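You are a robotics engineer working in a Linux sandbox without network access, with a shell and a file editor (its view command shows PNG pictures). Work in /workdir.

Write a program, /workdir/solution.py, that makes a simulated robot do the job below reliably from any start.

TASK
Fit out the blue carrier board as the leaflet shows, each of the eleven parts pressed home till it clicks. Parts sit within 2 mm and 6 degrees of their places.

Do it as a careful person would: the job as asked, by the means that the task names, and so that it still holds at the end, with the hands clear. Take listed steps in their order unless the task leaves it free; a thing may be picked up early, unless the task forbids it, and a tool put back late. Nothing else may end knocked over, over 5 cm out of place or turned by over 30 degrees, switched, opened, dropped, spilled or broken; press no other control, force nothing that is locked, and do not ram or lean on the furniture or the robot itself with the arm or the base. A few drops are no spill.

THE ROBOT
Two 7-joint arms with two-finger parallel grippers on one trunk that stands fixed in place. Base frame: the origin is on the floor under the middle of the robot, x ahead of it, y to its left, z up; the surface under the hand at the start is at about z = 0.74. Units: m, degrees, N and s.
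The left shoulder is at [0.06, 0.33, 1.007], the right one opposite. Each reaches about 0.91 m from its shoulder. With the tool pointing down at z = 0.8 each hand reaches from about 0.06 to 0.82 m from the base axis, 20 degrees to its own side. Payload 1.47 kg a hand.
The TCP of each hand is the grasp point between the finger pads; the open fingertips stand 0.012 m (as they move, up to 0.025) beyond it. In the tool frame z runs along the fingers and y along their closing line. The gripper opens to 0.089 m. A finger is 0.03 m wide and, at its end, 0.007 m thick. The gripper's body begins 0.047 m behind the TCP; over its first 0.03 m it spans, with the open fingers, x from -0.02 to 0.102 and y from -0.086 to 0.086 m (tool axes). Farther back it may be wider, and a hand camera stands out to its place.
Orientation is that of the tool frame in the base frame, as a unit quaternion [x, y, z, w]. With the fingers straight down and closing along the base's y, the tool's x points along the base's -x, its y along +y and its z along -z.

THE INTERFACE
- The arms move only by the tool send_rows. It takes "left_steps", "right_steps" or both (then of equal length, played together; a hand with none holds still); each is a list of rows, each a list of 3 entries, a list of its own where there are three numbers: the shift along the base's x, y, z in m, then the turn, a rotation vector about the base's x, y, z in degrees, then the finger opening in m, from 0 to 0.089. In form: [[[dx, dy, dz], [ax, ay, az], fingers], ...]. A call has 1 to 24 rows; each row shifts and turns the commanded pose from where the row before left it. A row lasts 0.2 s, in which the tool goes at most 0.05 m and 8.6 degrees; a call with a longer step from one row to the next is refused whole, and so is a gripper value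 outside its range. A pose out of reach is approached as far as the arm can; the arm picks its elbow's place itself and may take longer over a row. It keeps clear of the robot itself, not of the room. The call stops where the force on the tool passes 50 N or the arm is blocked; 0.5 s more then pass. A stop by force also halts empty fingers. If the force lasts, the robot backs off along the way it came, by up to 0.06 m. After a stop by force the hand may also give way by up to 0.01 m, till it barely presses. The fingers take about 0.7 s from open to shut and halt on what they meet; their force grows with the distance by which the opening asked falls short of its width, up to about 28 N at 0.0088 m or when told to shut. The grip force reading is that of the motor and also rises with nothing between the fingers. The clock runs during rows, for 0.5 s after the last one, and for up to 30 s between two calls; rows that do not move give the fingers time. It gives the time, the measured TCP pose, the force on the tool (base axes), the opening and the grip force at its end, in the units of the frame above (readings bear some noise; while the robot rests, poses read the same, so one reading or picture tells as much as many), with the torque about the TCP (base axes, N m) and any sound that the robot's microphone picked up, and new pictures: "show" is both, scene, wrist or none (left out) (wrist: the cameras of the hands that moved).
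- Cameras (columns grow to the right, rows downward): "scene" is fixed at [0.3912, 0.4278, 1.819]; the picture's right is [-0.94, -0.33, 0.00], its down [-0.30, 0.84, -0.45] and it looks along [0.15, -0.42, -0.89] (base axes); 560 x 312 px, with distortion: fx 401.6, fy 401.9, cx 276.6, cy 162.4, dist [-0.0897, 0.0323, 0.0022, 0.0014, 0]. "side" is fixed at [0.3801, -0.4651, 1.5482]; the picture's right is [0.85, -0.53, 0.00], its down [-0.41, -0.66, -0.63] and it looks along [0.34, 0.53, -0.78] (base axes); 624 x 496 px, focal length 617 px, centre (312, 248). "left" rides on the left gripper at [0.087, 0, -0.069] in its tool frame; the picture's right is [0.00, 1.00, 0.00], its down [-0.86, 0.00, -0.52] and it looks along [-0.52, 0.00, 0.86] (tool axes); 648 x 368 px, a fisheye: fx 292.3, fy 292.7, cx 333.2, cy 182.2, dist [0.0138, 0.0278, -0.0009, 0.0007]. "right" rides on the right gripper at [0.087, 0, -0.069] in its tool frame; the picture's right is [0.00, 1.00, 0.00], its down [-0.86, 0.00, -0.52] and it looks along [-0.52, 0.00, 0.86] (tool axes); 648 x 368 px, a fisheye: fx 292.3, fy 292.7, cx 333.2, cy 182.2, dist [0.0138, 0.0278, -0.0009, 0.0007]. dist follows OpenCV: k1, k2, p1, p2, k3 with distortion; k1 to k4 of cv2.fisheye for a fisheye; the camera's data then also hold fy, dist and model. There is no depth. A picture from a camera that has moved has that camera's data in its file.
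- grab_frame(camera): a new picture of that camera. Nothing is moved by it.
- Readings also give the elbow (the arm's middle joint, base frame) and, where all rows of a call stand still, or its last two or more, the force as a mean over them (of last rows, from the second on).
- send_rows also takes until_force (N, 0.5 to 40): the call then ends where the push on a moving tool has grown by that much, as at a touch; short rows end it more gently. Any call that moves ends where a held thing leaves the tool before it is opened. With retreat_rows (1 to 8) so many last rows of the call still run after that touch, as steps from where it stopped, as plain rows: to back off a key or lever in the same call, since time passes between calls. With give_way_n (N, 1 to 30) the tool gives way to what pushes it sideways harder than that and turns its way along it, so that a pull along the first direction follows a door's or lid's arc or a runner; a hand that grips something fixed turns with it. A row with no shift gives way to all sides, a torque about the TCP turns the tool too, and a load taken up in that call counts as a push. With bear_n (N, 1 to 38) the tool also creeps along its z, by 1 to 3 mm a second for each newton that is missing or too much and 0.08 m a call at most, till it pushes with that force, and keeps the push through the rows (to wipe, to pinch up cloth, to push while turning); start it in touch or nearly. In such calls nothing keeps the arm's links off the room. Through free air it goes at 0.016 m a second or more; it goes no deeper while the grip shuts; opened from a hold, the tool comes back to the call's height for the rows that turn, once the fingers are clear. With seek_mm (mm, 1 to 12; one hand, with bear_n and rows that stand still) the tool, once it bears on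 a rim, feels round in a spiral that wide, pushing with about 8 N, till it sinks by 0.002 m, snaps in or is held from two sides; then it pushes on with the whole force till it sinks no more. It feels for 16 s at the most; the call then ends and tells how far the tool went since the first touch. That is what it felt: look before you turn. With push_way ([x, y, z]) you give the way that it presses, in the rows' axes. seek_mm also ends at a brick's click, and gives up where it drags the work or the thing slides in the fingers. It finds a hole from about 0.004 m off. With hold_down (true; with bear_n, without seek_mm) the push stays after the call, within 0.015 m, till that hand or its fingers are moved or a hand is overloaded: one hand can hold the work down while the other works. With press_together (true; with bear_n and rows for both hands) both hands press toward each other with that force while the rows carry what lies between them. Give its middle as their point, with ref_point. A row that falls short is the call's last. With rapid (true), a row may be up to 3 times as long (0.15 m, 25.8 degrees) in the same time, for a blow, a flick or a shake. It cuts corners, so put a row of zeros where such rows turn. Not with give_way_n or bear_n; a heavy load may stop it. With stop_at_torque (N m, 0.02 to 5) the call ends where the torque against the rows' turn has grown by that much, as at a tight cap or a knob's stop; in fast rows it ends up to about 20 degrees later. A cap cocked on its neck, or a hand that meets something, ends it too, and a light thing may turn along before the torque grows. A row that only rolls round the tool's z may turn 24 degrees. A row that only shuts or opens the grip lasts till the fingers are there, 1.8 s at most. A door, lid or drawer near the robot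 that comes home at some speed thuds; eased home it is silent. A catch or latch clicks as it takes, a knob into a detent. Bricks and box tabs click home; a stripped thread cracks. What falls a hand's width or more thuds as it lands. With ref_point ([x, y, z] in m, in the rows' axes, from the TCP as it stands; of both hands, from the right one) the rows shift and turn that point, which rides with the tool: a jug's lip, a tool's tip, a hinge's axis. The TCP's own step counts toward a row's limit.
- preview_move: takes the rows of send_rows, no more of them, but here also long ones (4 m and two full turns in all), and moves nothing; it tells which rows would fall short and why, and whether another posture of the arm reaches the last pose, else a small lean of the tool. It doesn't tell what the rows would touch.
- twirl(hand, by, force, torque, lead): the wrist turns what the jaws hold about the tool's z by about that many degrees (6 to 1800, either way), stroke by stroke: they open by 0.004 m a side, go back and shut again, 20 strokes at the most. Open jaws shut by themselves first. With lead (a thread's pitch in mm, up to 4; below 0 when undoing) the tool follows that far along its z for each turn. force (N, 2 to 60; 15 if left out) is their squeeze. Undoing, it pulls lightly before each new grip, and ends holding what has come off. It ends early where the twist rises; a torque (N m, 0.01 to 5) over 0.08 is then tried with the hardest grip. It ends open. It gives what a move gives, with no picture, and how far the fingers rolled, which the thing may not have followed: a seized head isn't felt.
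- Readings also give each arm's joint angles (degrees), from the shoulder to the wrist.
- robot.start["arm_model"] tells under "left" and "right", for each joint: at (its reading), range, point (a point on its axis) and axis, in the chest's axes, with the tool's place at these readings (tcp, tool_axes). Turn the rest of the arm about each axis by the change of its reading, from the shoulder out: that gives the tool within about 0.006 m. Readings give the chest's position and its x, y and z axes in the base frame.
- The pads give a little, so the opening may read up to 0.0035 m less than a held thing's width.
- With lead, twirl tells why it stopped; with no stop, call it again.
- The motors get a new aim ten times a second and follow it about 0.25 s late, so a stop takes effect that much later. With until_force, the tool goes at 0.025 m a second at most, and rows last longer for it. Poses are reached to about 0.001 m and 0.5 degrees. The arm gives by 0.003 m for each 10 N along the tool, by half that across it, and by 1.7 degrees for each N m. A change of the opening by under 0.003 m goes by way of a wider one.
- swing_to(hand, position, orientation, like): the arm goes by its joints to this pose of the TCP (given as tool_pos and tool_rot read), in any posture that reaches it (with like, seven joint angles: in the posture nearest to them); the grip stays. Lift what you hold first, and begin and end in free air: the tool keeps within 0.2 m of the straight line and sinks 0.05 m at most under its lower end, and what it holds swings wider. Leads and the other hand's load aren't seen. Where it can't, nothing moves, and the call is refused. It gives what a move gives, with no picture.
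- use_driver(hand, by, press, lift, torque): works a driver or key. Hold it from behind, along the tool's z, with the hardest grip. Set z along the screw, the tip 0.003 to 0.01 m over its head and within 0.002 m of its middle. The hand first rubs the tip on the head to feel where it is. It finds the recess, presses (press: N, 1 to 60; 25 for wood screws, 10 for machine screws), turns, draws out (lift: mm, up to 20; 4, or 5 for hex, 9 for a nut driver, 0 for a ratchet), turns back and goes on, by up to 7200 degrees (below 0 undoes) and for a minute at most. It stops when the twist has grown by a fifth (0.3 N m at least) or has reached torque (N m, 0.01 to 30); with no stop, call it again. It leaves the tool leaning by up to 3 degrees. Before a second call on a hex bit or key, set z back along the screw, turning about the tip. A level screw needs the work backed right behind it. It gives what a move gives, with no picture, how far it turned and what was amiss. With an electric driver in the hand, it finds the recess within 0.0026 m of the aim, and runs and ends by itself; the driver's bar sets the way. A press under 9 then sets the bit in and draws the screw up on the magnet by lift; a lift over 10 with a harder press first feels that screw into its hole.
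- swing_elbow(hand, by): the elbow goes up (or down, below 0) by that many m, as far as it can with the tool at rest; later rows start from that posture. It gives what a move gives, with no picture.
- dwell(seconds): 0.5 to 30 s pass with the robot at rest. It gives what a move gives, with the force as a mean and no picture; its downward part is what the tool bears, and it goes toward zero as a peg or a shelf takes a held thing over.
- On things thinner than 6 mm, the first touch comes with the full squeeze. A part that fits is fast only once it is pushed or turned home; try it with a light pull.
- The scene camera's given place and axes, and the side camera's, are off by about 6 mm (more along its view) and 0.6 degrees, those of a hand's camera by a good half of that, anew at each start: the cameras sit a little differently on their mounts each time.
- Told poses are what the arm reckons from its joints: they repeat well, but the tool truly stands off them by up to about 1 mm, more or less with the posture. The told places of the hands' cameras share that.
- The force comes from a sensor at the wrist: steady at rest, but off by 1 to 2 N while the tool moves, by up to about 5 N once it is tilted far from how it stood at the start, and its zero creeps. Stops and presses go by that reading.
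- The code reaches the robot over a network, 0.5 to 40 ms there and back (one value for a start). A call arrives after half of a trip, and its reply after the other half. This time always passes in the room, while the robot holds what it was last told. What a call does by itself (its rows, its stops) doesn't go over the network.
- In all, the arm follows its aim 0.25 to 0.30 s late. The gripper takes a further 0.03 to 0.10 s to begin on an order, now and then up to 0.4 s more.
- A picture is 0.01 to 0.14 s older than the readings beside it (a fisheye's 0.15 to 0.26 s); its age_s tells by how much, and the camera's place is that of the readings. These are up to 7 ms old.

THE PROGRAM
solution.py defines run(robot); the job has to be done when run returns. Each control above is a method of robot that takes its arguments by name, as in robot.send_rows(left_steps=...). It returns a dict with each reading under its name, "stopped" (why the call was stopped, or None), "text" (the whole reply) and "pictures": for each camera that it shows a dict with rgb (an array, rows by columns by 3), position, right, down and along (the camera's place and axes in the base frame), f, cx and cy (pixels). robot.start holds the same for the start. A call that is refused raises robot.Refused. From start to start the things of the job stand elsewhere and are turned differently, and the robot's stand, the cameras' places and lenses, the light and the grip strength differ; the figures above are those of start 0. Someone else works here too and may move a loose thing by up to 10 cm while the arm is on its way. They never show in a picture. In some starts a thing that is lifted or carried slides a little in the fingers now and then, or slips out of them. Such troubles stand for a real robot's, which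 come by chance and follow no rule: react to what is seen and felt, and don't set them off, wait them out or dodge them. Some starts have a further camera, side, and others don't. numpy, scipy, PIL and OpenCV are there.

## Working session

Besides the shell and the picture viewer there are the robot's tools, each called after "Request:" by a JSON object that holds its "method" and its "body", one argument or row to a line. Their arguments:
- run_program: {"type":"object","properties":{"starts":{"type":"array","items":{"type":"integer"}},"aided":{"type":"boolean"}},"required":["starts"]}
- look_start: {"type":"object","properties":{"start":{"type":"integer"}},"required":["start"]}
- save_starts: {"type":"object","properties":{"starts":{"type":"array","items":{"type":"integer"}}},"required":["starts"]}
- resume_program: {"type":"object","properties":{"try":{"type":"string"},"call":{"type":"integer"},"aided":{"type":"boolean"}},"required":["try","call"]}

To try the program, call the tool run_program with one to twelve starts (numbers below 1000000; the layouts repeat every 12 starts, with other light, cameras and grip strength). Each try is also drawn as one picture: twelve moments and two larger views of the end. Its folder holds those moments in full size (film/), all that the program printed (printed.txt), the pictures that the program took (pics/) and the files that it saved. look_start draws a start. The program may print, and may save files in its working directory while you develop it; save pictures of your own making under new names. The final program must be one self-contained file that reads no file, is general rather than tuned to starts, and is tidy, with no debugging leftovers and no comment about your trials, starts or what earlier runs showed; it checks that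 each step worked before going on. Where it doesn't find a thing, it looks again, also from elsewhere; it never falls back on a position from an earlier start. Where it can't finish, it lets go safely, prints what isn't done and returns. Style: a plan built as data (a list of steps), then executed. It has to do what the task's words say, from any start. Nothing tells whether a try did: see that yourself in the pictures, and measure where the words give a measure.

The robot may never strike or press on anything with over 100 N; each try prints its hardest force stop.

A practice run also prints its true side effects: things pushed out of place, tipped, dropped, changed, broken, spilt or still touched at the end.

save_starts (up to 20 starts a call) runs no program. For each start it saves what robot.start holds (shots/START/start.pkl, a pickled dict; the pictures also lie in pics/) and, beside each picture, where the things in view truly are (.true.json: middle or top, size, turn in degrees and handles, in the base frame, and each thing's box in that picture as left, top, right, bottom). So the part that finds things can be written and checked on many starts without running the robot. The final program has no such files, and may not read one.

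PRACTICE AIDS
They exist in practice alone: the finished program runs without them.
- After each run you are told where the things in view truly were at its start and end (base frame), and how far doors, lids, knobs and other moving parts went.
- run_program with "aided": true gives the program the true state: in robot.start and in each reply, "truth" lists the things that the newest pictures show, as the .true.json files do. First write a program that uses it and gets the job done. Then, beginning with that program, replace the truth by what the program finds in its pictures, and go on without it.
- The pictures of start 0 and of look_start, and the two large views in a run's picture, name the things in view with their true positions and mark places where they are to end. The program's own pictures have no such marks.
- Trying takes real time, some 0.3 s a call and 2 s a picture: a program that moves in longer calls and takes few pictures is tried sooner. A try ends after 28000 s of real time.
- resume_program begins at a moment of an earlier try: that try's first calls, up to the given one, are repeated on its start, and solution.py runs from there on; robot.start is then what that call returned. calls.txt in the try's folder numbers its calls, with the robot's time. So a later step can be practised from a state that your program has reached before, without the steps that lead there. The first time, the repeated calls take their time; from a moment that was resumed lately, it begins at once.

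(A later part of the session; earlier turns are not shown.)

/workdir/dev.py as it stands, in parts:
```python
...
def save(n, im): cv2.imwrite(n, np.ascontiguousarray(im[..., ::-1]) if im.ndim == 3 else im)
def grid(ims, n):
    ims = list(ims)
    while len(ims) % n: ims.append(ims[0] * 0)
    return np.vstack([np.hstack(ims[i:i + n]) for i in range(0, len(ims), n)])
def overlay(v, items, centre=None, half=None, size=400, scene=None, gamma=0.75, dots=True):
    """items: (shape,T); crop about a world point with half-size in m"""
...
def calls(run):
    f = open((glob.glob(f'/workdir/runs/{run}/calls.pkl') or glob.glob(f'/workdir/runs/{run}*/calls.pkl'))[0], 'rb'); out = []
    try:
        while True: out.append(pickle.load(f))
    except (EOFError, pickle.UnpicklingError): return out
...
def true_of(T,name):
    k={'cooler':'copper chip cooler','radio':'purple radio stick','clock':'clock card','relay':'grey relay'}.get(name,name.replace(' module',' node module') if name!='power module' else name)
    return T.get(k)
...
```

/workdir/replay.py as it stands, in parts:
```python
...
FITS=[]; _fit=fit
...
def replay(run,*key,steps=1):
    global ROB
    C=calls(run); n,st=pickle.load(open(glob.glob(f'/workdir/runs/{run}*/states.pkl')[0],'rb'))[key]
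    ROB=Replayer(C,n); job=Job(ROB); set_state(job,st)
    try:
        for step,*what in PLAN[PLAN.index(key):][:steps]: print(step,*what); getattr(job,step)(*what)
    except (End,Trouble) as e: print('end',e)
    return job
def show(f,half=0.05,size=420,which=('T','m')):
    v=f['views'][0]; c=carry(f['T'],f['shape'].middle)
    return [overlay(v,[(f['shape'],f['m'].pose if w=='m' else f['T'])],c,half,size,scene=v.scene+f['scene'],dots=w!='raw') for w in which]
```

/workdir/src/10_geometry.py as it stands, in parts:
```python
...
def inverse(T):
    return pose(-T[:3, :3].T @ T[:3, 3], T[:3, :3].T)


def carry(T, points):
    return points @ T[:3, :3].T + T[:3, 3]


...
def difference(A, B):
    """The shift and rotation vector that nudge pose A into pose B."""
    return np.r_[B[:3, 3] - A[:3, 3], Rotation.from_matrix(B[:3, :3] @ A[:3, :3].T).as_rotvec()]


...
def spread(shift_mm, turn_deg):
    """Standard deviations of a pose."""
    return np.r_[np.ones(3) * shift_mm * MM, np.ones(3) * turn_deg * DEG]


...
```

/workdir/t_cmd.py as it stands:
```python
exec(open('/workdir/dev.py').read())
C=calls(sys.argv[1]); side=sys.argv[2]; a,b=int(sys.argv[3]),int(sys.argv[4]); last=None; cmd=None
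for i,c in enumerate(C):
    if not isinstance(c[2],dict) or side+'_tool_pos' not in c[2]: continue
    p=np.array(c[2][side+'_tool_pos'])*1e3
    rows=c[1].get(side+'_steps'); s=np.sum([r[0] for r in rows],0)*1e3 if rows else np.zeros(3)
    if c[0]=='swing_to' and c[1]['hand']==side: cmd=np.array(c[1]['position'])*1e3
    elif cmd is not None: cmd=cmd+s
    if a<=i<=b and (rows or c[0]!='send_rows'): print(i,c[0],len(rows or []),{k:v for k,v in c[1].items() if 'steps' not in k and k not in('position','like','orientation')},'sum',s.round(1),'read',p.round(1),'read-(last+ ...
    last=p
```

```bash
cd /workdir; sed 's/  */ /g' runs/014_start8/printed.txt | head -230
```

```text
fit red module
 [call 0 t 0 real 0]
 seen from above: 0.77 0.82 [ 0.1 0.1 0. 0.5 -0.1 0.1]
 left grip press_home 0.4 [ 0. -0.2 0. -0.3 -0.1 0.2]
 width 8.0 8.4 [ 0. -0.1 0.4]
 aim: board 0.63 [-0.3 -0.2 0.2 -0. -0. -0. ] part 0.49 0.48 [ 0.9 -0. 0.7 0.1 -0.5 0.2]
 face on: fingers 0.44 [ 0.3 -0.3 -1.4 0. -0. 0. ] part 0.40 0.30 [ 0.3 0.1 0.4 -0.4 -1.1 0.1]
 aim: board 0.64 [-0.3 -0.2 0.2 -0. -0. -0. ] part 0.49 0.44 [ 1.4 -0. 1. 0.1 -0.7 0.1]
 [ 1.3 -0.8 0. ] [ 0.6 0.1 6.6 -0.2 -0.1 0.1] [] 8.4
 [ 0.7 -1.2 3.2] [ 0.5 0.2 6.6 -0.2 -0.2 0.1] [] 8.4
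 [ 1.6 -1.1 5.7] [ 0.5 0.1 6.1 -0.2 0.1 0.1] [] 8.4
 [ 1.7 -1. 7.9] [ 0.3 0.2 6. -0.3 -0.1 0.1] [] 8.4
 [ 0.5 -0.5 12.2] [ 0.4 -0.1 5.6 0. 0.2 0.1] [] 8.4
 [ 1.2 -0.6 13.6] [-0.1 0. 4.1 -0.1 0.1 0.1] [] 8.4
 [ 1.1 -1. 12.7] [-0.3 -0.2 0.7 -0.1 0.1 0.1] ['heard: snap'] 8.4
 seated: 0.74 0.84 [0. 0.1 1.1 0.3 0. 0.2]
fit yellow module
 [call 41 t 118 real 77]
 seen from above: 0.65 0.59 [-0.4 0.2 0. 0.3 -0.1 -0.3]
 left grip press_home 0.4 [-1. 0.2 -0. -0.1 -0.5 0.3]
 width 8.0 8.4 [-0.3 -0.2 0.4]
 aim: board 0.55 [ 0.1 -0. 0.3 -0. -0. 0. ] part 0.52 0.36 [ 1.1 -0. 0.8 -0. -0.7 0.1]
 face on: fingers 0.54 [ 0.3 -0.9 -1.3 0. -0. -0. ] part 0.37 0.67 [ 1.1 0.1 2. -0.3 -2.3 -0. ]
 aim: board 0.55 [ 0.1 -0.1 0.2 -0. -0.1 -0. ] part 0.56 0.29 [ 1.2 -0.1 1.5 0.4 0. -0.1]
 [ 0.3 -0.5 0.3] [ 0.1 -0.2 8.6 0.2 0.1 -0.1] [] 8.4
 [ 1.2 -0.8 3.7] [-0.2 -0.2 8.5 0.1 -0.2 -0.1] [] 8.4
 [ 0.2 -0.7 5.4] [ 0. -0.3 8.2 0.2 0.1 -0.1] [] 8.4
 aim: board 0.55 [ 0.1 -0.2 0.1 -0. -0.1 0. ] part 0.57 0.29 [ 1.2 -0. 1.5 0.4 0. -0.1]
 face on: fingers 0.63 [ 1.1 -1.2 -1.1 0. -0. 0. ] part 0.38 0.68 [ 0.7 0. -0. -0.2 -0.7 -0. ]
 aim: board 0.55 [-0.3 -0.2 0.2 -0. -0.1 0. ] part 0.57 0.29 [ 0.6 -0.1 1.5 0.6 0.5 -0.1]
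 [ 0.4 -0.4 -0.1] [ 0.7 -0.3 8.5 0.1 -0. -0.1] [] 8.4
 [ 1.7 -1. 2.8] [ 0.3 -0.2 8.5 -0.1 -0.4 -0.1] [] 8.4
 [0. 0.1 6.7] [ 0.5 -0.3 8.1 0.1 -0. -0.1] [] 8.4
 aim: board 0.55 [ 0. -0.2 0.2 -0. -0.1 0. ] part 0.58 0.29 [ 0.5 -0.1 1.5 0.6 0.6 -0.1]
 face on: fingers 0.60 [ 0.8 -1.3 -1.1 0. -0. 0. ] part 0.42 0.70 [-0.2 0. 0. -0.2 0.3 -0.1]
 aim: board 0.55 [ 0.1 -0.4 0.2 -0. -0. 0. ] part 0.58 0.29 [ 0.7 -0.1 1.4 0.8 0.3 -0.1]
 [0.3 0.1 0.7] [ 0.2 -0.9 8.9 -0. 0.3 -0. ] [] 8.4
 [ 1.2 -0.2 3.4] [-0.2 -0.8 8.8 -0.1 -0.1 -0. ] [] 8.4
 [ 1.4 -0.9 6.4] [-0.1 -0.7 8.7 -0.2 0.1 -0.1] [] 8.4
 aim: board 0.54 [-0. -0.1 0.2 -0. -0.1 -0. ] part 0.58 0.29 [ 0.7 -0.1 1.4 0.8 0.3 -0.1]
 face on: fingers 0.54 [ 0.5 -1.4 -1.3 0. -0. 0. ] part 0.39 0.70 [-0.1 0.1 -0.3 -0.3 -0.3 0. ]
 aim: board 0.54 [-0.1 -0.1 0.2 -0. -0.1 -0. ] part 0.58 0.29 [ 0.9 -0.2 1.7 1.1 0.6 -0.1]
 [ 1. 0.4 -0.1] [-0.2 0.9 9.1 0.1 -0.2 0.1] [] 8.4
 [0.5 2.2 3.5] [-0.4 0.8 8.8 0.2 -0.4 0.1] [] 8.4
 [1.4 0.9 5.8] [-0.2 0.4 8.4 0.4 -0.2 -0. ] [] 8.4
 aim: board 0.54 [ 0.3 -0.3 0.2 -0. -0. -0. ] part 0.58 0.29 [ 0.9 -0.2 1.7 1. 0.6 -0.1]
 face on: fingers 0.55 [ 1. -1. -1.5 0. -0. 0. ] part 0.44 0.70 [ 0.1 0.1 -0. -0.3 0. 0. ]
 aim: board 0.54 [-0.2 -0.2 0.2 -0. -0.1 0. ] part 0.58 0.31 [ 0.9 -0.2 1.6 1.3 0.4 -0.1]
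 [0.3 0.7 0.1] [ 0.2 0. 8.6 0. -0.2 -0. ] [] 8.4
 [1.5 0.3 3.3] [-0.1 0. 8.3 -0.1 -0.3 -0. ] [] 8.4
 [ 1.7 -0.4 4.9] [-0.2 0.1 7.9 -0.1 -0.3 -0.1] [] 8.4
 [0.5 0.6 8.6] [-0.4 0.3 6.9 -0.1 -0.2 -0. ] [] 8.4
 [ 0.2 -0.3 10.4] [-0.2 0.1 6.4 0.1 0.1 -0.1] [] 8.4
 [ 2.1 -1.1 11.9] [-0.5 -0.2 4.9 0. -0.2 -0. ] [] 8.4
 [-1.9 1.1 14.3] [-0.6 -0.1 4. 0. -0.2 -0. ] [] 8.4
 [-0.5 0.6 18.5] [-0.6 -0. 4. -0.1 -0.3 -0.1] [] 8.4
 [-1.5 0.6 21.9] [-0.7 -0.1 3.9 0. -0.3 -0.1] [] 8.4
 [-1.6 0.9 24.6] [-0.9 0.1 3.2 0. -0.6 -0.2] [] 8.4
 [-1.5 0.3 25.8] [-1.6 -0. 1.4 0.1 -0.4 -0.2] ['heard: snap'] 8.4
 seated: 0.75 0.72 [ 0.1 -0. 1.1 0.8 0. 0.1]
fit green module
 [call 185 t 289 real 345]
 seen from above: 0.76 0.54 [-0.1 -0.2 0. 0.1 -0.3 0. ]
 left grip press_home 0.7 [ 0.5 -0.4 -0.8 -0. -0.2 0. ]
 width 8.0 8.4 [ 0.1 -0.2 -0.1]
 aim: board 0.52 [-0.1 -0.3 0.2 0. -0. 0. ] part 0.40 0.30 [ 0.3 -0. 0.8 0.2 1.6 0.2]
 face on: fingers 0.36 [ 0.3 -0.2 -0.4 0. -0. 0. ] part 0.36 0.22 [ 0.5 0.1 0.2 -0.6 -0.9 -0.1]
 aim: board 0.52 [ 0. -0.2 0.3 0. -0. 0. ] part 0.45 0.32 [ 0.5 -0. 0.9 0.2 0.7 0.3]
 [ 0.2 -0.1 -0.1] [-0.1 -0. 8.2 -0.1 0.1 0.1] [] 8.4
 [ 0.6 -0.8 2.9] [-1.1 0.3 6.7 -0.3 0. 0.1] [] 8.4
 [ 2.1 -1.5 4.1] [-1.1 0.1 6.3 -0.1 0. 0.1] [] 8.4
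 [ 0.5 -0.2 7.6] [-1.1 0.1 5.9 -0.1 0. 0.1] [] 8.4
 [ 0.5 -1. 10.2] [-1. -0.1 5.6 -0. 0.3 -0. ] [] 8.4
 [ 1.1 -0.8 13.5] [-1. -0. 5.5 -0.1 0.1 0.1] [] 8.4
 [ 1.7 -0.2 14.5] [-0.6 0.1 3.5 -0.1 0.2 0.1] [] 8.4
 [ 2.2 -1.3 14.5] [-0.8 0.1 0.3 -0.3 0. 0.1] ['heard: snap'] 8.4
 seated: 0.67 0.47 [ 0. 0. 0.8 0. -0.5 0.1]
fit orange module
 [call 227 t 338 real 410]
 seen from above: 0.71 0.81 [ 0.4 -0.2 -0. 0.2 -0.2 -0. ]
 right grip press_home 0.5 [ 0.1 0.8 0.1 0.1 -0. -0.1]
 width 8.0 8.4 [0.3 0. 0.1]
 aim: board 0.48 [ 0.6 -0.4 -0.1 0. -0. -0. ] part 0.57 0.46 [ 1. 0.1 1. -0.1 -0.5 -0.2]
 face on: fingers 0.59 [ 0.5 1.6 -0.4 0. 0. -0. ] part 0.36 0.54 [ 0.7 -0. 1. 0.1 -0.6 -0.1]
 aim: board 0.48 [ 0.5 -0.2 0. 0. -0. -0.1] part 0.60 0.46 [ 1.8 0.2 0.9 -0.2 -0.5 -0.1]
 [ 0.1 -0.1 0.6] [ 1.7 2.3 8.9 -0. -0.2 -0. ] [] 8.4
 [0.2 0.1 3.9] [ 0.8 2.3 8.7 0.1 -0.5 0.1] [] 8.4
 [-0.7 -0.2 7.5] [ 0.8 2.4 8.7 -0.1 -0.3 0.1] [] 8.4
 aim: board 0.47 [ 0.6 -0.4 -0.2 0. -0. -0. ] part 0.60 0.45 [ 2. 0.2 1. -0.2 -0.6 -0.1]
 face on: fingers 0.57 [ 0.2 1. -1.3 -0. -0. -0. ] part 0.41 0.61 [-0. -0. 0.2 0. 0.1 -0.2]
 aim: board 0.49 [ 0.4 -0.2 -0. 0. -0. -0. ] part 0.60 0.46 [ 1.9 0.2 0.7 -0.2 -0.7 0.1]
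 [ 0.9 -0.2 0.2] [ 0.5 -0.5 7.9 0.2 0.4 -0.1] [] 8.4
 [0.7 0. 3. ] [ 0.3 -0.6 8. 0.2 0.2 -0.1] [] 8.4
 [0.9 0.3 6.1] [ 0.2 -0.5 7.5 0.2 0.4 -0.1] [] 8.4
 aim: board 0.48 [ 0.5 -0.6 0. 0. -0. -0.1] part 0.60 0.46 [ 1.8 0.2 0.7 -0.2 -0.7 0.1]
 face on: fingers 0.57 [ 0.4 1.2 -0.9 -0. -0. -0. ] part 0.48 0.63 [ 0.1 -0. -0.2 0.3 -0.3 -0.1]
 aim: board 0.49 [ 0.6 -0.2 0. 0. -0. -0. ] part 0.60 0.45 [ 1.7 0.3 0.9 -0.4 -0.4 0.1]
 [0.3 0.1 0.3] [ 1.2 -0.1 8.9 0.1 0. -0.1] [] 8.4
 [-0.1 -0.2 4. ] [ 1.5 0.1 8.8 0. -0.1 -0.1] [] 8.4
 [-1.2 -0.3 7.7] [ 1.4 0.1 8.6 0. -0.3 -0.1] [] 8.4
 aim: board 0.50 [ 0.4 -0.3 -0. 0. -0. -0. ] part 0.61 0.45 [ 1.8 0.2 1. -0.5 -0.5 0.1]
 face on: fingers 0.51 [ 0.5 1. -1.3 -0. -0. -0. ] part 0.41 0.56 [-0.2 -0. 0.4 0.3 0.2 -0.1]
 aim: board 0.48 [ 0.6 -0.4 -0.1 0. -0. -0. ] part 0.61 0.45 [ 2. 0.3 0.6 -0.7 -0.7 0.2]
 [-0.1 -0.6 0.5] [-0.3 0.9 8. -0. -0.1 -0.2] [] 8.4
 [ 0.6 -0.8 3.8] [-0.5 0.8 8. 0.1 -0.2 -0.2] [] 8.4
 [ 0.5 -0.7 6.8] [-0.8 0.8 7.6 0.2 -0.4 -0.2] [] 8.4
 aim: board 0.47 [ 0.3 -0.4 -0. 0. -0. -0.1] part 0.55 0.40 [ 0.5 0.3 1.6 -0.7 1.6 0.2]
 face on: fingers 0.61 [ 0. 1.4 -0.4 -0. -0. -0. ] part 0.39 0.64 [ 0.5 -0. 0.7 0.1 -1.5 0. ]
 aim: board 0.49 [ 0.5 -0.2 0.1 0. -0. -0. ] part 0.59 0.34 [ 1.1 0.3 1.3 -0.8 -0.2 0.2]
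 [-0.1 0.5 0.9] [-0.1 -0.1 9.1 -0. -0.3 -0.1] [] 8.4
 [ 0.5 -0.2 3.8] [-0.6 -0.1 8.7 -0.1 -0.5 -0.2] [] 8.4
 [0.7 0.6 6.6] [-0.9 -0.4 8. -0.3 -0.1 -0.2] [] 8.4
 aim: board 0.49 [ 0.5 -0.4 -0.1 0. -0. -0. ] part 0.59 0.34 [ 1.1 0.3 1.3 -0.8 -0.3 0.2]
 face on: fingers 0.57 [ 0.3 1.5 -0.6 -0. -0. -0. ] part 0.40 0.59 [-0.5 -0.1 -0.8 0.2 1.2 -0.1]
 aim: board 0.45 [ 0.6 -0.2 -0.1 0. -0. -0. ] part 0.61 0.45 [ 1.7 0.3 0.6 -0.9 -0.2 0.5]
 [ 0.6 0.8 -0.6] [ 0.4 -0.3 9.2 -0.1 -0.2 0. ] [] 8.4
 [0.9 0.5 3. ] [ 0.2 -0.1 9.1 -0.3 -0.5 0.3] [] 8.4
 [-0.1 0. 5.2] [ 0.1 0.2 7.5 -0.5 -0.2 -0.2] [] 8.4
 [-0.2 -0.1 9.1] [-0. 0.2 7.3 -0.5 -0.4 -0.2] [] 8.4
 [ 1.6 1.5 10.5] [ 0.2 0.2 7.1 -0.5 -0.2 -0.2] [] 8.4
 [ 0.7 0.1 14. ] [ 0.6 0.2 7.2 -0.6 -0.4 -0.2] [] 8.4
 [ 1.9 0.6 14.3] [ 0.9 0.1 5.5 -0.5 -0.5 -0.3] [] 8.4
 [ 3.7 1.2 13.2] [ 0.9 -0.1 2.3 -0.2 -0.4 -0.2] ['heard: snap'] 8.4
 seated: 0.77 0.72 [-0.1 0.2 2.2 -1.6 -0.1 0. ]
fit cooler
 [call 385 t 533 real 686]
 seen from above: 0.82 0.95 [ 1.3 0.8 -0.3 -0.5 0.3 9. ]
 left grip press_home 0.5 [-0.2 -0. -0. -0.1 0.1 -0. ]
 width 30.0 30.0 [ 0.3 -0.5 0. ]
 aim: board 0.64 [-0.4 -0.1 0.5 -0. -0. 0. ] part 0.65 0.42 [ 0.1 0. -0.3 -0.1 0.2 -0. ]
 face on: fingers 0.47 [ 0.3 -1.5 -1.1 0. -0. 0. ] part 0.47 0.86 [ 0. -0. -0.6 -0.3 0.4 -0. ]
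 aim: board 0.68 [-0.3 0.1 0.5 0. -0. 0. ] part 0.64 0.44 [-0.1 0. 0.2 0.1 -0.2 0. ]
 [0. 0.8 0. ] [ 0.3 -0.2 -0.6 -0. 0.4 0. ] ['heard: snap'] 30.0
 seated: 0.71 0.64 [-0. -0.1 -0.1 0.3 0.2 -0.1]
fit radio
 [call 423 t 581 real 751]
 seen from above: 0.75 0.61 [-0.1 -0.4 -0. -0.4 1.1 -1.3]
 right grip press_home 0.4 [-0.1 -0.5 -0.9 0.1 0.1 0.1]
 width 7.7 8.1 [0.6 0.2 0.2]
 aim: board 0.67 [-0. -0.2 0. 0.1 -0. -0. ] part 0.39 0.11 [-0.8 0. -0.9 -0. 0.9 -0. ]
 face on: fingers 0.56 [ 0.3 0.9 -0.7 -0. -0. 0. ] part 0.59 0.26 [-0.3 0. 1.8 0. -0.2 0. ]
 aim: board 0.67 [-0.3 -0.2 0. 0.1 -0. -0. ] part 0.29 0.10 [-0.4 0. -0.4 -0.3 3. -0.1]
 [ 1. 1. -0.1] [ 0.7 -0.1 7.8 0.1 -0.1 -0.1] [] 8.1
 [1.3 1.3 3.4] [ 0.7 -0.1 7.9 0.1 -0. -0.1] [] 8.1
 [1.6 0.2 6.2] [ 0.5 -0. 7.4 -0.1 -0.3 -0.2] [] 8.1
 [-0.1 0.5 8.6] [ 0.5 -0.1 6.2 0.1 -0.1 -0.1] [] 8.1
 [ 0.7 0.7 10. ] [ 0.5 -0.1 5.4 -0.2 0.1 -0.1] [] 8.1
 [ 1.1 0.8 12. ] [ 0.4 0.2 5. -0.1 0.1 -0.1] [] 8.1
 [ 1.3 1. 11.3] [-0.1 -0.1 2. -0.1 0.1 -0.1] ['heard: snap'] 8.1
 seated: 0.62 0.69 [-0.1 -0.1 -0.9 -0.8 -1.2 0. ]
fit clock
 [call 465 t 632 real 826]
 seen from above: 0.65 0.33 [-1. -0.3 0. -1.5 0.3 1.8]
 right grip press_home 0.4 [ 0.9 -0.5 -0.2 0. 0.2 0.1]
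 width 6.8 7.3 [0.5 0.4 0.4]
 aim: board 0.64 [-0.1 -0.4 0.3 0. -0. -0.1] part 0.55 0.18 [ 0.3 -0.2 -0.2 0.3 -0.3 0. ]
 face on: fingers 0.58 [ 0.4 1.1 -1. -0. -0. 0. ] part 0.35 0.46 [ 0.7 -0. 0.5 0.1 0. 0. ]
 aim: board 0.64 [ 0. -0.5 0.3 0. -0. -0.1] part 0.51 0.19 [-0.7 -0.2 -0.6 0.2 0.1 -0. ]
 [ 0. -0.2 0.5] [ 2.1 0.1 5.5 0.1 0. -0.2] [] 7.3
 [-0.2 0.5 4.4] [ 2.1 -0.1 5.3 0.2 0.2 -0.1] [] 7.3
 [-0.2 -0.6 7.3] [ 2. -0.1 5.2 0.2 -0.1 -0.2] [] 7.3
 [0. 0.4 9.9] [ 2.2 -0.2 5.2 0.1 0. -0.2] [] 7.3
 [-0.6 -1.2 14.1] [ 2.1 -0.1 5.1 0.1 -0.2 -0.2] [] 7.3
 [ 0.3 -0.1 17.6] [ 2.2 -0.2 5.1 0.2 -0.1 -0.2] [] 7.3
 [-0.1 -0.2 20.3] [ 2.1 -0.3 5. 0.3 -0.2 -0.2] [] 7.3
 [-0.2 -0.6 24.8] [ 2.3 -0.2 5. 0.2 -0.1 -0.2] [] 7.3
 [-0.4 -0.7 27.3] [ 2.4 -0.3 4.8 0.3 -0.2 -0.2] [] 7.3
 [ 0.4 0.4 30.8] [ 2.1 -0.6 4.6 0.6 -0.5 -0.1] [] 7.3
 [-2.1 -0.6 33.1] [ 1.6 -0.5 3.5 0.4 -0.2 0.1] [] 7.3
 [-1.3 0.3 34.1] [ 0.3 -0.4 1.7 0.1 -0.1 -0.1] [] 7.3
 [-1.7 -0.4 34.3] [-0.8 -0.5 -1.9 0.1 0.3 -0.3] [] 7.3
 [-0.5 1.6 34.2] [-1.8 -0.7 -3.6 0.2 0. -0.3] [] 7.3
 aim: board 0.66 [-0. -0.4 0.1 0. -0. -0.1] part 0.55 0.23 [-0.3 -0.1 0.3 0.1 0.3 -0.1]
 face on: fingers 0.57 [-0.2 1.1 -0.7 -0. -0. 0. ] part 0.16 0.40 [-1.1 0. 2. 0. -2.9 0. ]
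 aim: board 0.67 [-0. -0.4 0.1 0. -0. -0.1] part 0.53 0.22 [ 0.1 -0.1 -0.5 0.3 0.6 -0. ]
 [-0.2 0.1 -0.1] [-0.6 -0.2 -2. 0.1 0.2 -0. ] [] 7.3
 [0.6 1. 1.6] [-1.5 -0.3 -3.5 0.2 0.1 -0. ] [] 7.3
 [-0.5 1.4 5.3] [-1.8 -0.3 -3.8 0.3 -0.1 -0. ] [] 7.3
 [-1.4 -0.4 9.9] [-2.3 0. -4.2 0.3 -0.3 -0. ] [] 7.3
 [-0.1 1.5 8. ] [-3.3 0.3 -7.1 -0. 0.2 0.1] [] 7.3
 [-0.1 1.2 10.6] [-3.4 0.3 -7.2 -0. 0.1 0.1] [] 7.3
 [-0.4 0.7 14.9] [-3.2 0.3 -7.4 -0. 0.4 0.1] [] 7.3
 [-0.6 0.6 18. ] [-3.3 0.2 -7.5 0.1 0.2 0.1] [] 7.3
 [-0.7 -0.9 22.5] [-3.4 0.3 -7.5 0.1 0.2 0.1] [] 7.3
 [ 1.1 0.9 24.1] [-3.1 0.1 -7.8 0.1 0.5 0.1] [] 7.3
 [-0.1 0. 27.2] [-2.8 0.4 -9. 0.1 0.5 0.1] [] 7.3
 [ 1.3 0.6 29.3] [-3. 0.4 -9.8 0.2 0.2 -0. ] ['heard: snap'] 7.3
 seated: 0.64 0.36 [ 0. 0.2 1.1 -0.3 0.4 0.1]
fit relay
 [call 544 t 726 real 951]
 seen from above: 0.60 0.87 [-0.1 0.2 -0.5 3.1 2.8 0.1]
 left grip hand_over 1.6 [ 0.4 0.1 0.5 -0.1 0.1 0.2]
 width 22.6 22.7 [ 0.2 -0.5 -0.1]
 in the giving hand: 0.62 0.33 [-0. -2.4 2.1 0.7 -0. 0. ]
 seen from above: 0.03 0.85 [-0.1 -0.4 0. 0.6 -0.2 0.3]
the relay is not where it was
 in the giving hand: 0.63 0.32 [-0. -2.4 2.2 0.7 -0. 0. ]
 seen from above: 0.03 0.89 [-0.2 -1.2 0. 0.8 -0.1 -0.3]
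the relay is not where it was
 in the giving hand: 0.63 0.32 [-0. -2.5 2.3 0.6 -0.1 0.1]
 seen from above: 0.03 0.87 [-0.3 -0.5 0.1 0.2 -0.3 -0.3]
the relay is not where it was
 in the giving hand: 0.62 0.34 [-0. -2.3 2.1 0.7 -0.1 0. ]
 seen from above: 0.02 0.83 [-0.1 0.3 0.1 -0. -0.2 0.2]
the relay is not where it was
Not finished: the relay is not where it was. Still to fit: relay, power module, blue fuse, red fuse
```

```bash
cd /workdir && python3 t_cmd.py 014 right 243 262 | cut -c1-200; echo; python3 t_cmd.py 014 right 484 503 | cut -c1-200
python3 - <<'EOF'
exec(open('/workdir/dev.py').read())
C=calls('014')
for i in list(range(250,260))+list(range(490,498)): 
    if 'right_joint angles' in C[i][2]: print(i,C[i][2]['right_joint angles'],C[i][2]['t'])
EOF
```

```text
243 send_rows 10 {} sum [-258.4   98.   117.6] read [399.4  -1.8 945.5] read-(last+sum) [-0.9 -1.4 -0.8] read-cmd [-0.2 -1.1 -0. ] [ 0.7 -0.1  0. ] 
244 swing_to 0 {'hand': 'left'} sum [0. 0. 0.] read [399.9  -1.4 945.7] read-(last+sum) [0.5 0.4 0.2] read-cmd [ 0.3 -0.7  0.2] [ 0.7 -0.1 -0.3] 
247 dwell 0 {'seconds': 0.5} sum [0. 0. 0.] read [399.8  -1.3 945.7] read-(last+sum) [0. 0. 0.] read-cmd [ 0.2 -0.6  0.2] [ 0.4  0.1 -0.2] 
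251 swing_to 0 {'hand': 'left'} sum [0. 0. 0.] read [399.9  -1.3 945.7] read-(last+sum) [ 0.2  0.1 -0.1] read-cmd [ 0.3 -0.6  0.2] [ 0.7  0.  -0.3] 
252 send_rows 10 {} sum [ 258.3  -96.8 -118.5] read [658.3 -97.5 827.3] read-(last+sum) [0.1 0.6 0.1] read-cmd [ 0.4 -0.   0.3] [0.4 0.  0. ] 
253 dwell 0 {'seconds': 0.5} sum [0. 0. 0.] read [658.3 -97.4 827.5] read-(last+sum) [0.  0.1 0.2] read-cmd [0.4 0.1 0.5] [ 0.6  0.  -0.1] 
255 send_rows 2 {} sum [ 0.4 -0.4 -5. ] read [658.8 -98.2 822.8] read-(last+sum) [ 0.1 -0.4  0.3] read-cmd [ 0.6 -0.3  0.8] [ 0.6  0.  -0.1] 
256 send_rows 2 {} sum [-0.  0. -3.] read [658.7 -98.  819.1] read-(last+sum) [-0.1  0.2 -0.7] read-cmd [ 0.5 -0.1  0.1] [0.4 0.  0. ] 
257 dwell 0 {'seconds': 0.5} sum [0. 0. 0.] read [658.8 -98.  819.5] read-(last+sum) [0.1 0.  0.4] read-cmd [ 0.6 -0.1  0.5] [0.4 0.  0. ] 
258 send_rows 13 {'until_force': 3.0} sum [ -0.   0. -12.] read [659.7 -96.6 817.9] read-(last+sum) [ 0.9  1.4 10.4] read-cmd [ 1.5  1.2 10.9] [ 0.5 -0.1  0.6] STOP
259 send_rows 3 {} sum [-0.9 -0.4 -3. ] read [658.8 -96.6 817.7] read-(last+sum) [0.  0.4 2.8] read-cmd [ 1.5  1.6 13.7] [0.6 0.1 3.9] 
260 send_rows 3 {} sum [-0.9 -0.3 -2.9] read [658.8 -96.5 817.7] read-(last+sum) [0.9 0.4 2.9] read-cmd [ 2.4  2.1 16.6] [-0.3 -0.2  7.5] 
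261 send_rows 3 {} sum [1.2 0.5 4.6] read [658.3 -96.8 817.9] read-(last+sum) [-1.7 -0.8 -4.4] read-cmd [ 0.6  1.2 12.2] [0.9 0.3 2.1] 
262 send_rows 4 {} sum [ 0.  -0.1 15. ] read [658.6 -96.9 831.7] read-(last+sum) [ 0.3 -0.  -1.2] read-cmd [ 0.9  1.2 11. ] [ 0.5  0.1 -0.2] 

486 swing_to 0 {'hand': 'left'} sum [0. 0. 0.] read [402.   -2.1 942.2] read-(last+sum) [-0.3 -0.1 -0.1] read-cmd [ 0.6 -0.3  9.7] [0.6 0.5 0.3] 
487 send_rows 7 {} sum [ 140.3  -58.3 -119.4] read [542.8 -59.7 823.3] read-(last+sum) [0.5 0.7 0.5] read-cmd [ 1.1  0.4 10.2] [0.6 0.5 0.6] 
488 dwell 0 {'seconds': 0.5} sum [0. 0. 0.] read [542.1 -59.9 822.9] read-(last+sum) [-0.7 -0.2 -0.4] read-cmd [0.4 0.2 9.8] [0.7 0.5 0.4] 
490 send_rows 2 {} sum [-0.  -0.4 -5.8] read [542.7 -60.2 817.3] read-(last+sum) [0.6 0.1 0.2] read-cmd [1.  0.3 9.9] [1.  0.4 0.4] 
491 send_rows 2 {} sum [-0.  0. -3.] read [542.6 -60.5 814.6] read-(last+sum) [-0.1 -0.3  0.3] read-cmd [ 0.9  0.  10.2] [0.7 0.5 0.2] 
492 dwell 0 {'seconds': 0.5} sum [0. 0. 0.] read [542.5 -60.5 814.7] read-(last+sum) [-0.1  0.   0.1] read-cmd [ 0.8  0.  10.3] [0.6 0.6 0.3] 
493 send_rows 12 {'until_force': 3.0} sum [ -0.   0. -11.] read [543.4 -60.  810.8] read-(last+sum) [0.9 0.5 7.1] read-cmd [ 1.7  0.5 17.4] [0.6 0.4 0.8] STOP
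494 send_rows 3 {} sum [-0.9 -0.6 -2.6] read [543.4 -60.2 810.6] read-(last+sum) [0.9 0.4 2.4] read-cmd [ 2.6  0.8 19.8] [0.4 1.1 4.7] 
495 send_rows 3 {} sum [-1.  -0.3 -2.6] read [543.3 -60.2 810.5] read-(last+sum) [0.9 0.3 2.5] read-cmd [ 3.5  1.2 22.3] [0.4 0.  7.6] 
496 send_rows 3 {} sum [-0.9 -0.7 -2.7] read [543.5 -60.3 810.5] read-(last+sum) [1.1 0.6 2.7] read-cmd [ 4.6  1.8 25. ] [ 0.6  1.  10.2] 
497 send_rows 3 {} sum [-0.9 -0.4 -2.6] read [543.4 -60.2 810.4] read-(last+sum) [0.8 0.5 2.5] read-cmd [ 5.4  2.2 27.4] [ 0.  -0.6 14.4] 
498 send_rows 3 {} sum [-1.  -0.9 -2.7] read [543.5 -60.3 810.4] read-(last+sum) [1.1 0.8 2.7] read-cmd [ 6.5  3.  30.2] [ 0.9  0.5 17.9] 
499 send_rows 3 {} sum [-0.8 -0.6 -2.5] read [543.4 -60.4 810.3] read-(last+sum) [0.7 0.5 2.4] read-cmd [ 7.2  3.4 32.6] [ 0.5  0.4 20.6] 
500 send_rows 3 {} sum [-0.9 -0.6 -2.6] read [543.6 -60.3 810.3] read-(last+sum) [1.1 0.7 2.6] read-cmd [ 8.3  4.1 35.2] [ 0.4  0.  25.1] 
501 send_rows 3 {} sum [-0.9 -0.7 -2.7] read [543.7 -60.4 810.1] read-(last+sum) [1.  0.6 2.5] read-cmd [ 9.3  4.7 37.7] [ 0.2 -0.1 27.6] 
502 send_rows 3 {} sum [-1.  -0.7 -2.7] read [543.4 -60.7 809.9] read-(last+sum) [0.7 0.4 2.5] read-cmd [ 9.9  5.1 40.1] [ 1.   1.  31.1] 
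503 send_rows 3 {} sum [-0.8 -0.4 -2.5] read [542.9 -60.6 808.8] read-(last+sum) [0.3 0.5 1.4] read-cmd [10.2  5.6 41.5] [-1.5  0.  33.4] 
250 [32.1, 1.9, 11.9, 118.4, -0.2, 59.7, 44.0] 371.7
251 [32.2, 1.9, 11.9, 118.5, -0.2, 59.7, 44.0] 374.0
252 [18.7, 42.2, 3.4, 79.6, -2.4, 58.6, 22.3] 376.7
253 [18.7, 42.2, 3.4, 79.6, -2.4, 58.6, 22.3] 377.7
255 [18.7, 42.6, 3.4, 79.8, -2.4, 58.1, 22.3] 378.8
256 [18.7, 42.8, 3.3, 80.0, -2.4, 57.6, 22.3] 379.8
257 [18.7, 42.8, 3.3, 80.0, -2.4, 57.6, 22.3] 380.8
258 [18.8, 43.2, 3.3, 79.6, -2.4, 57.6, 22.4] 382.2
259 [18.8, 42.8, 3.3, 80.4, -2.5, 56.9, 22.4] 383.4
490 [20.4, 26.6, 9.5, 107.8, -5.3, 46.0, 32.6] 663.1
491 [20.4, 26.8, 9.5, 107.9, -5.3, 45.7, 32.7] 664.1
492 [20.4, 26.8, 9.5, 107.9, -5.3, 45.7, 32.7] 665.1
493 [20.4, 27.3, 9.4, 107.8, -5.4, 45.2, 32.7] 667.0
494 [20.4, 27.4, 9.5, 107.7, -5.4, 45.3, 32.6] 668.2
495 [20.5, 27.3, 9.4, 107.9, -5.5, 45.0, 32.8] 669.4
496 [20.4, 27.4, 9.4, 107.7, -5.4, 45.3, 32.7] 670.5
497 [20.5, 27.4, 9.3, 107.9, -5.5, 45.0, 32.9] 671.6
```

```bash
cd /workdir && cat > /tmp/a.py <<'EOF'
exec(open('/workdir/replay.py').read())
import io,contextlib
ims=[]
for name in ('yellow module','orange module','radio','clock'):
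    FITS.clear()
    with contextlib.redirect_stdout(io.StringIO()): job=replay('014','fit',name)
    h,f=[f for f in FITS if f['by']=='measure'][:2]; v=f['views'][0]
    c=carry(f['T'],f['shape'].middle)
    ims+=[overlay(v,[],c,0.042,480),overlay(v,[(f['shape'],f['m'].pose),(h['shape'],h['m'].pose)],c,0.042,480,scene=[(h['shape'],h['m'].pose),(f['shape'],f['m'].pose)])]
save('v/a.png',grid(ims,4))
EOF
python3 /tmp/a.py
```

```text
(no output)
```

View /workdir/v/a.png

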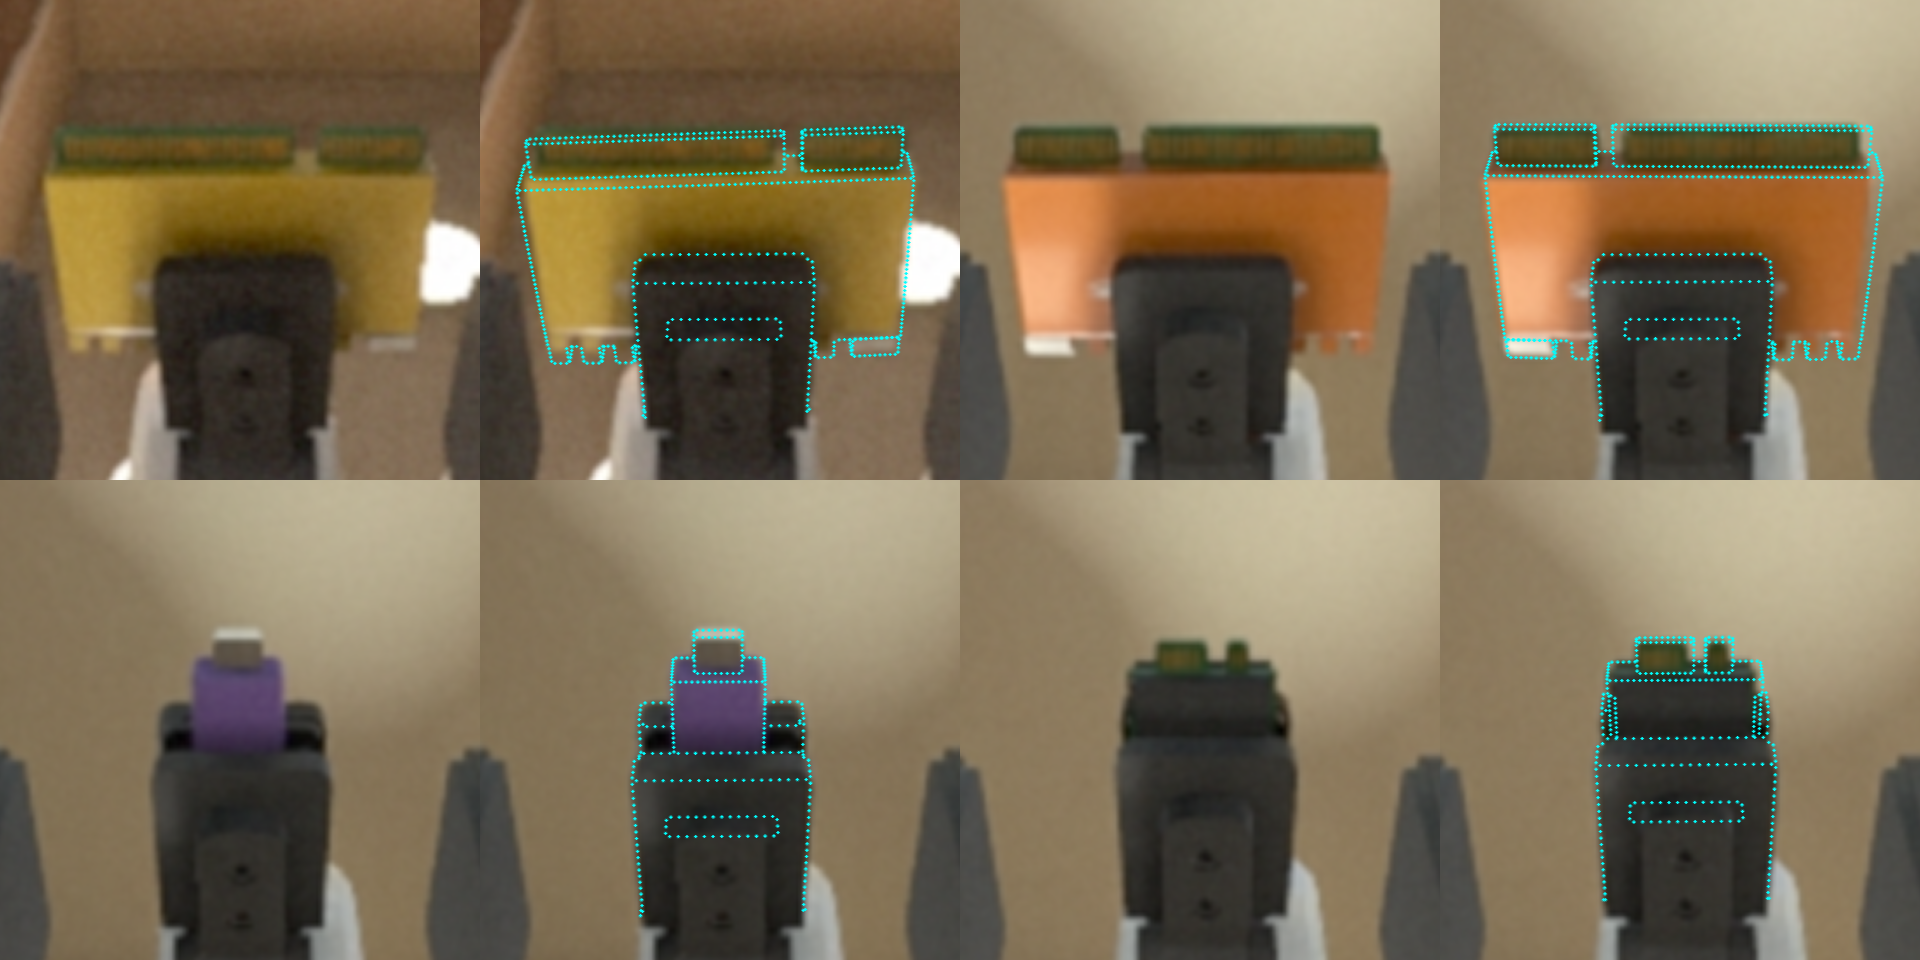

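```bash
cd /workdir && cat > /tmp/a.py <<'EOF'
exec(open('/workdir/replay.py').read())
import io,contextlib
ims=[]; C=[c for c in calls('014') if isinstance(c[2],dict)]; keep=[]
for name in ('red module','yellow module','green module','orange module','cooler','radio','clock'):
    FITS.clear()
    with contextlib.redirect_stdout(io.StringIO()): job=replay('014','fit',name)
    F=[f for f in FITS if f['by']=='measure']; h,f=F[:2]; v=f['views'][0]
    T=inverse(h['m'].pose)@f['T']; T=h['T']@T; keep.append((name,v,h['T'],T,h['shape'],f['shape']))
    m=_fit([v],f['shape'],T,[(h['shape'],h['T'])],spread((3,5,3),(0.5,1,0.5)),(8,5,3,2,1.5))
    t=true_of({t['name']:t for t in C[f['n']][2]['truth']},name)
    print(name,round(m.edges,2),(difference(T,m.pose)/spread(1,1)).round(1),'nominal',carry(T,f['shape'].middle),'true',t and t['centre'],t and t['size'],'eye',v.eye,v.focal)
pickle.dump([(n,v.__dict__,a,b) for n,v,a,b,_,_ in keep],open('/tmp/faceon.pkl','wb')) if 0 else 0
for name,v,H,T,hs,s in keep[:1]+keep[3:5]:
    c=carry(T,s.middle); ims.append(overlay(v,[(s,T),(hs,H)],c,0.042,640,scene=[(hs,H),(s,T)]))
save('v/a.png',grid(ims,3))
EOF
python3 /tmp/a.py
```

```text
red module 0.46 [ 0.3  2.8  3.1 -0.1 -0.6 -0.2] nominal [0.4004 0.0002 0.9217] true [0.4, 0.0, 0.922] [0.008, 0.066, 0.047] eye [ 0.4009 -0.1393  0.8161] [292.3 292.7]
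yellow module 0.52 [ 0.4  2.1  3.2 -0.3 -0.5 -0.1] nominal [0.4009 0.0007 0.922 ] true [0.401, 0.0, 0.923] [0.008, 0.066, 0.047] eye [ 0.4008 -0.1392  0.8158] [292.3 292.7]
green module 0.49 [ 0.6  2.5  1.7 -0.2 -0.3 -0.2] nominal [0.3997 0.0002 0.9215] true [0.4, 0.0, 0.922] [0.008, 0.066, 0.047] eye [ 0.4012 -0.1395  0.8153] [292.3 292.7]
orange module 0.51 [ 0.1 -2.8  2.9  0.   0.   0. ] nominal [ 0.3989 -0.0008  0.9202] true [0.399, -0.002, 0.922] [0.008, 0.066, 0.047] eye [0.401  0.1479 0.8153] [292.3 292.7]
cooler 0.44 [ 0.3 -2.4 -2.3 -0.3  0.1 -0.1] nominal [0.3998 0.0004 0.9138] true [0.4, 0.0, 0.914] [0.03, 0.03, 0.018] eye [ 0.4009 -0.1406  0.8159] [292.3 292.7]
radio 0.59 [ 0.   1.3  0.9  0.  -0.1  0. ] nominal [0.3997 0.     0.9172] true [0.4, -0.002, 0.919] [0.008, 0.016, 0.039] eye [0.4008 0.1474 0.8151] [292.3 292.7]
clock 0.4 [ 0.7 -5.   3.2  0.  -0.   0. ] nominal [ 0.4005 -0.0008  0.9163] true [0.402, -0.002, 0.917] [0.007, 0.026, 0.034] eye [0.401  0.1472 0.8155] [292.3 292.7]
```

View /workdir/v/a.png

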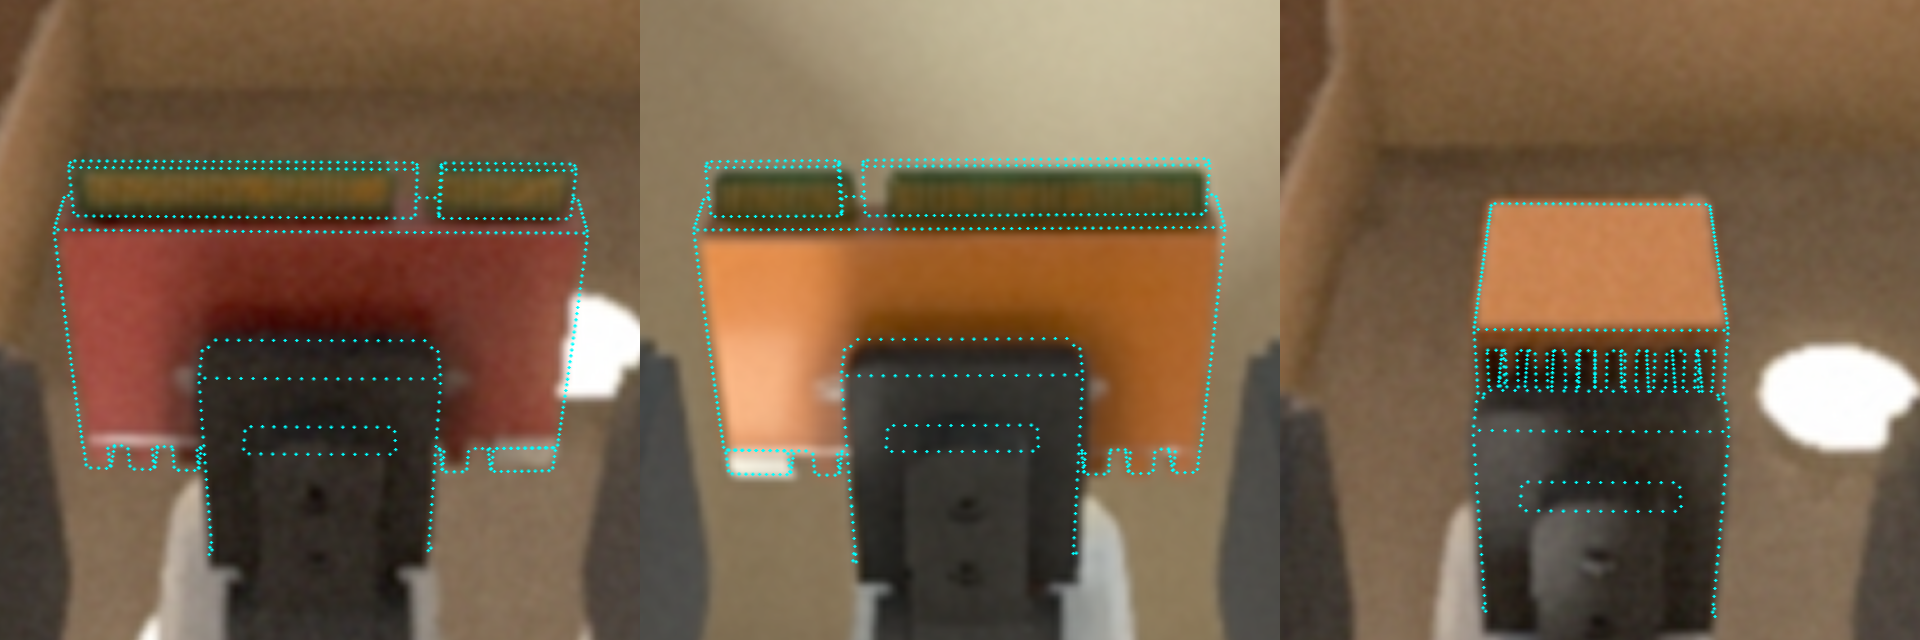

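```bash
cd /workdir && cat > /tmp/a.py <<'EOF'
exec(open('/workdir/replay.py').read())
import io,contextlib
with contextlib.redirect_stdout(io.StringIO()): job=replay('014','fit','relay')
g=[f for f in FITS if f['by']=='hand_over'][0]; t=FITS[FITS.index(g)+1]
save('v/a.png',grid(show(FITS[0],0.04,480,('raw',))+show(g,0.04,480,('raw','T','m'))+show(t,0.04,480,('raw','T'))+show(t,0.12,480,('raw',)),4))
C=[c for c in calls('014') if isinstance(c[2],dict)]
for f in (FITS[0],g,t): print(carry(f['T'],f['shape'].middle),carry(f['m'].pose,f['shape'].middle),[(x['centre'],x['size']) for x in C[f['n']][2]['truth'] if 'relay' in x['name']])
EOF
python3 /tmp/a.py
```

```text
[0.4365 0.0262 0.7472] [0.4365 0.0264 0.7474] [([0.437, 0.025, 0.748], [0.016, 0.023, 0.033])]
[0.4    0.0053 0.9129] [0.3999 0.0028 0.9151] [([0.4, 0.006, 0.912], [0.016, 0.023, 0.033])]
[0.3999 0.0028 0.9151] [0.3998 0.0024 0.9151] [([0.4, 0.006, 0.912], [0.016, 0.023, 0.033])]
```

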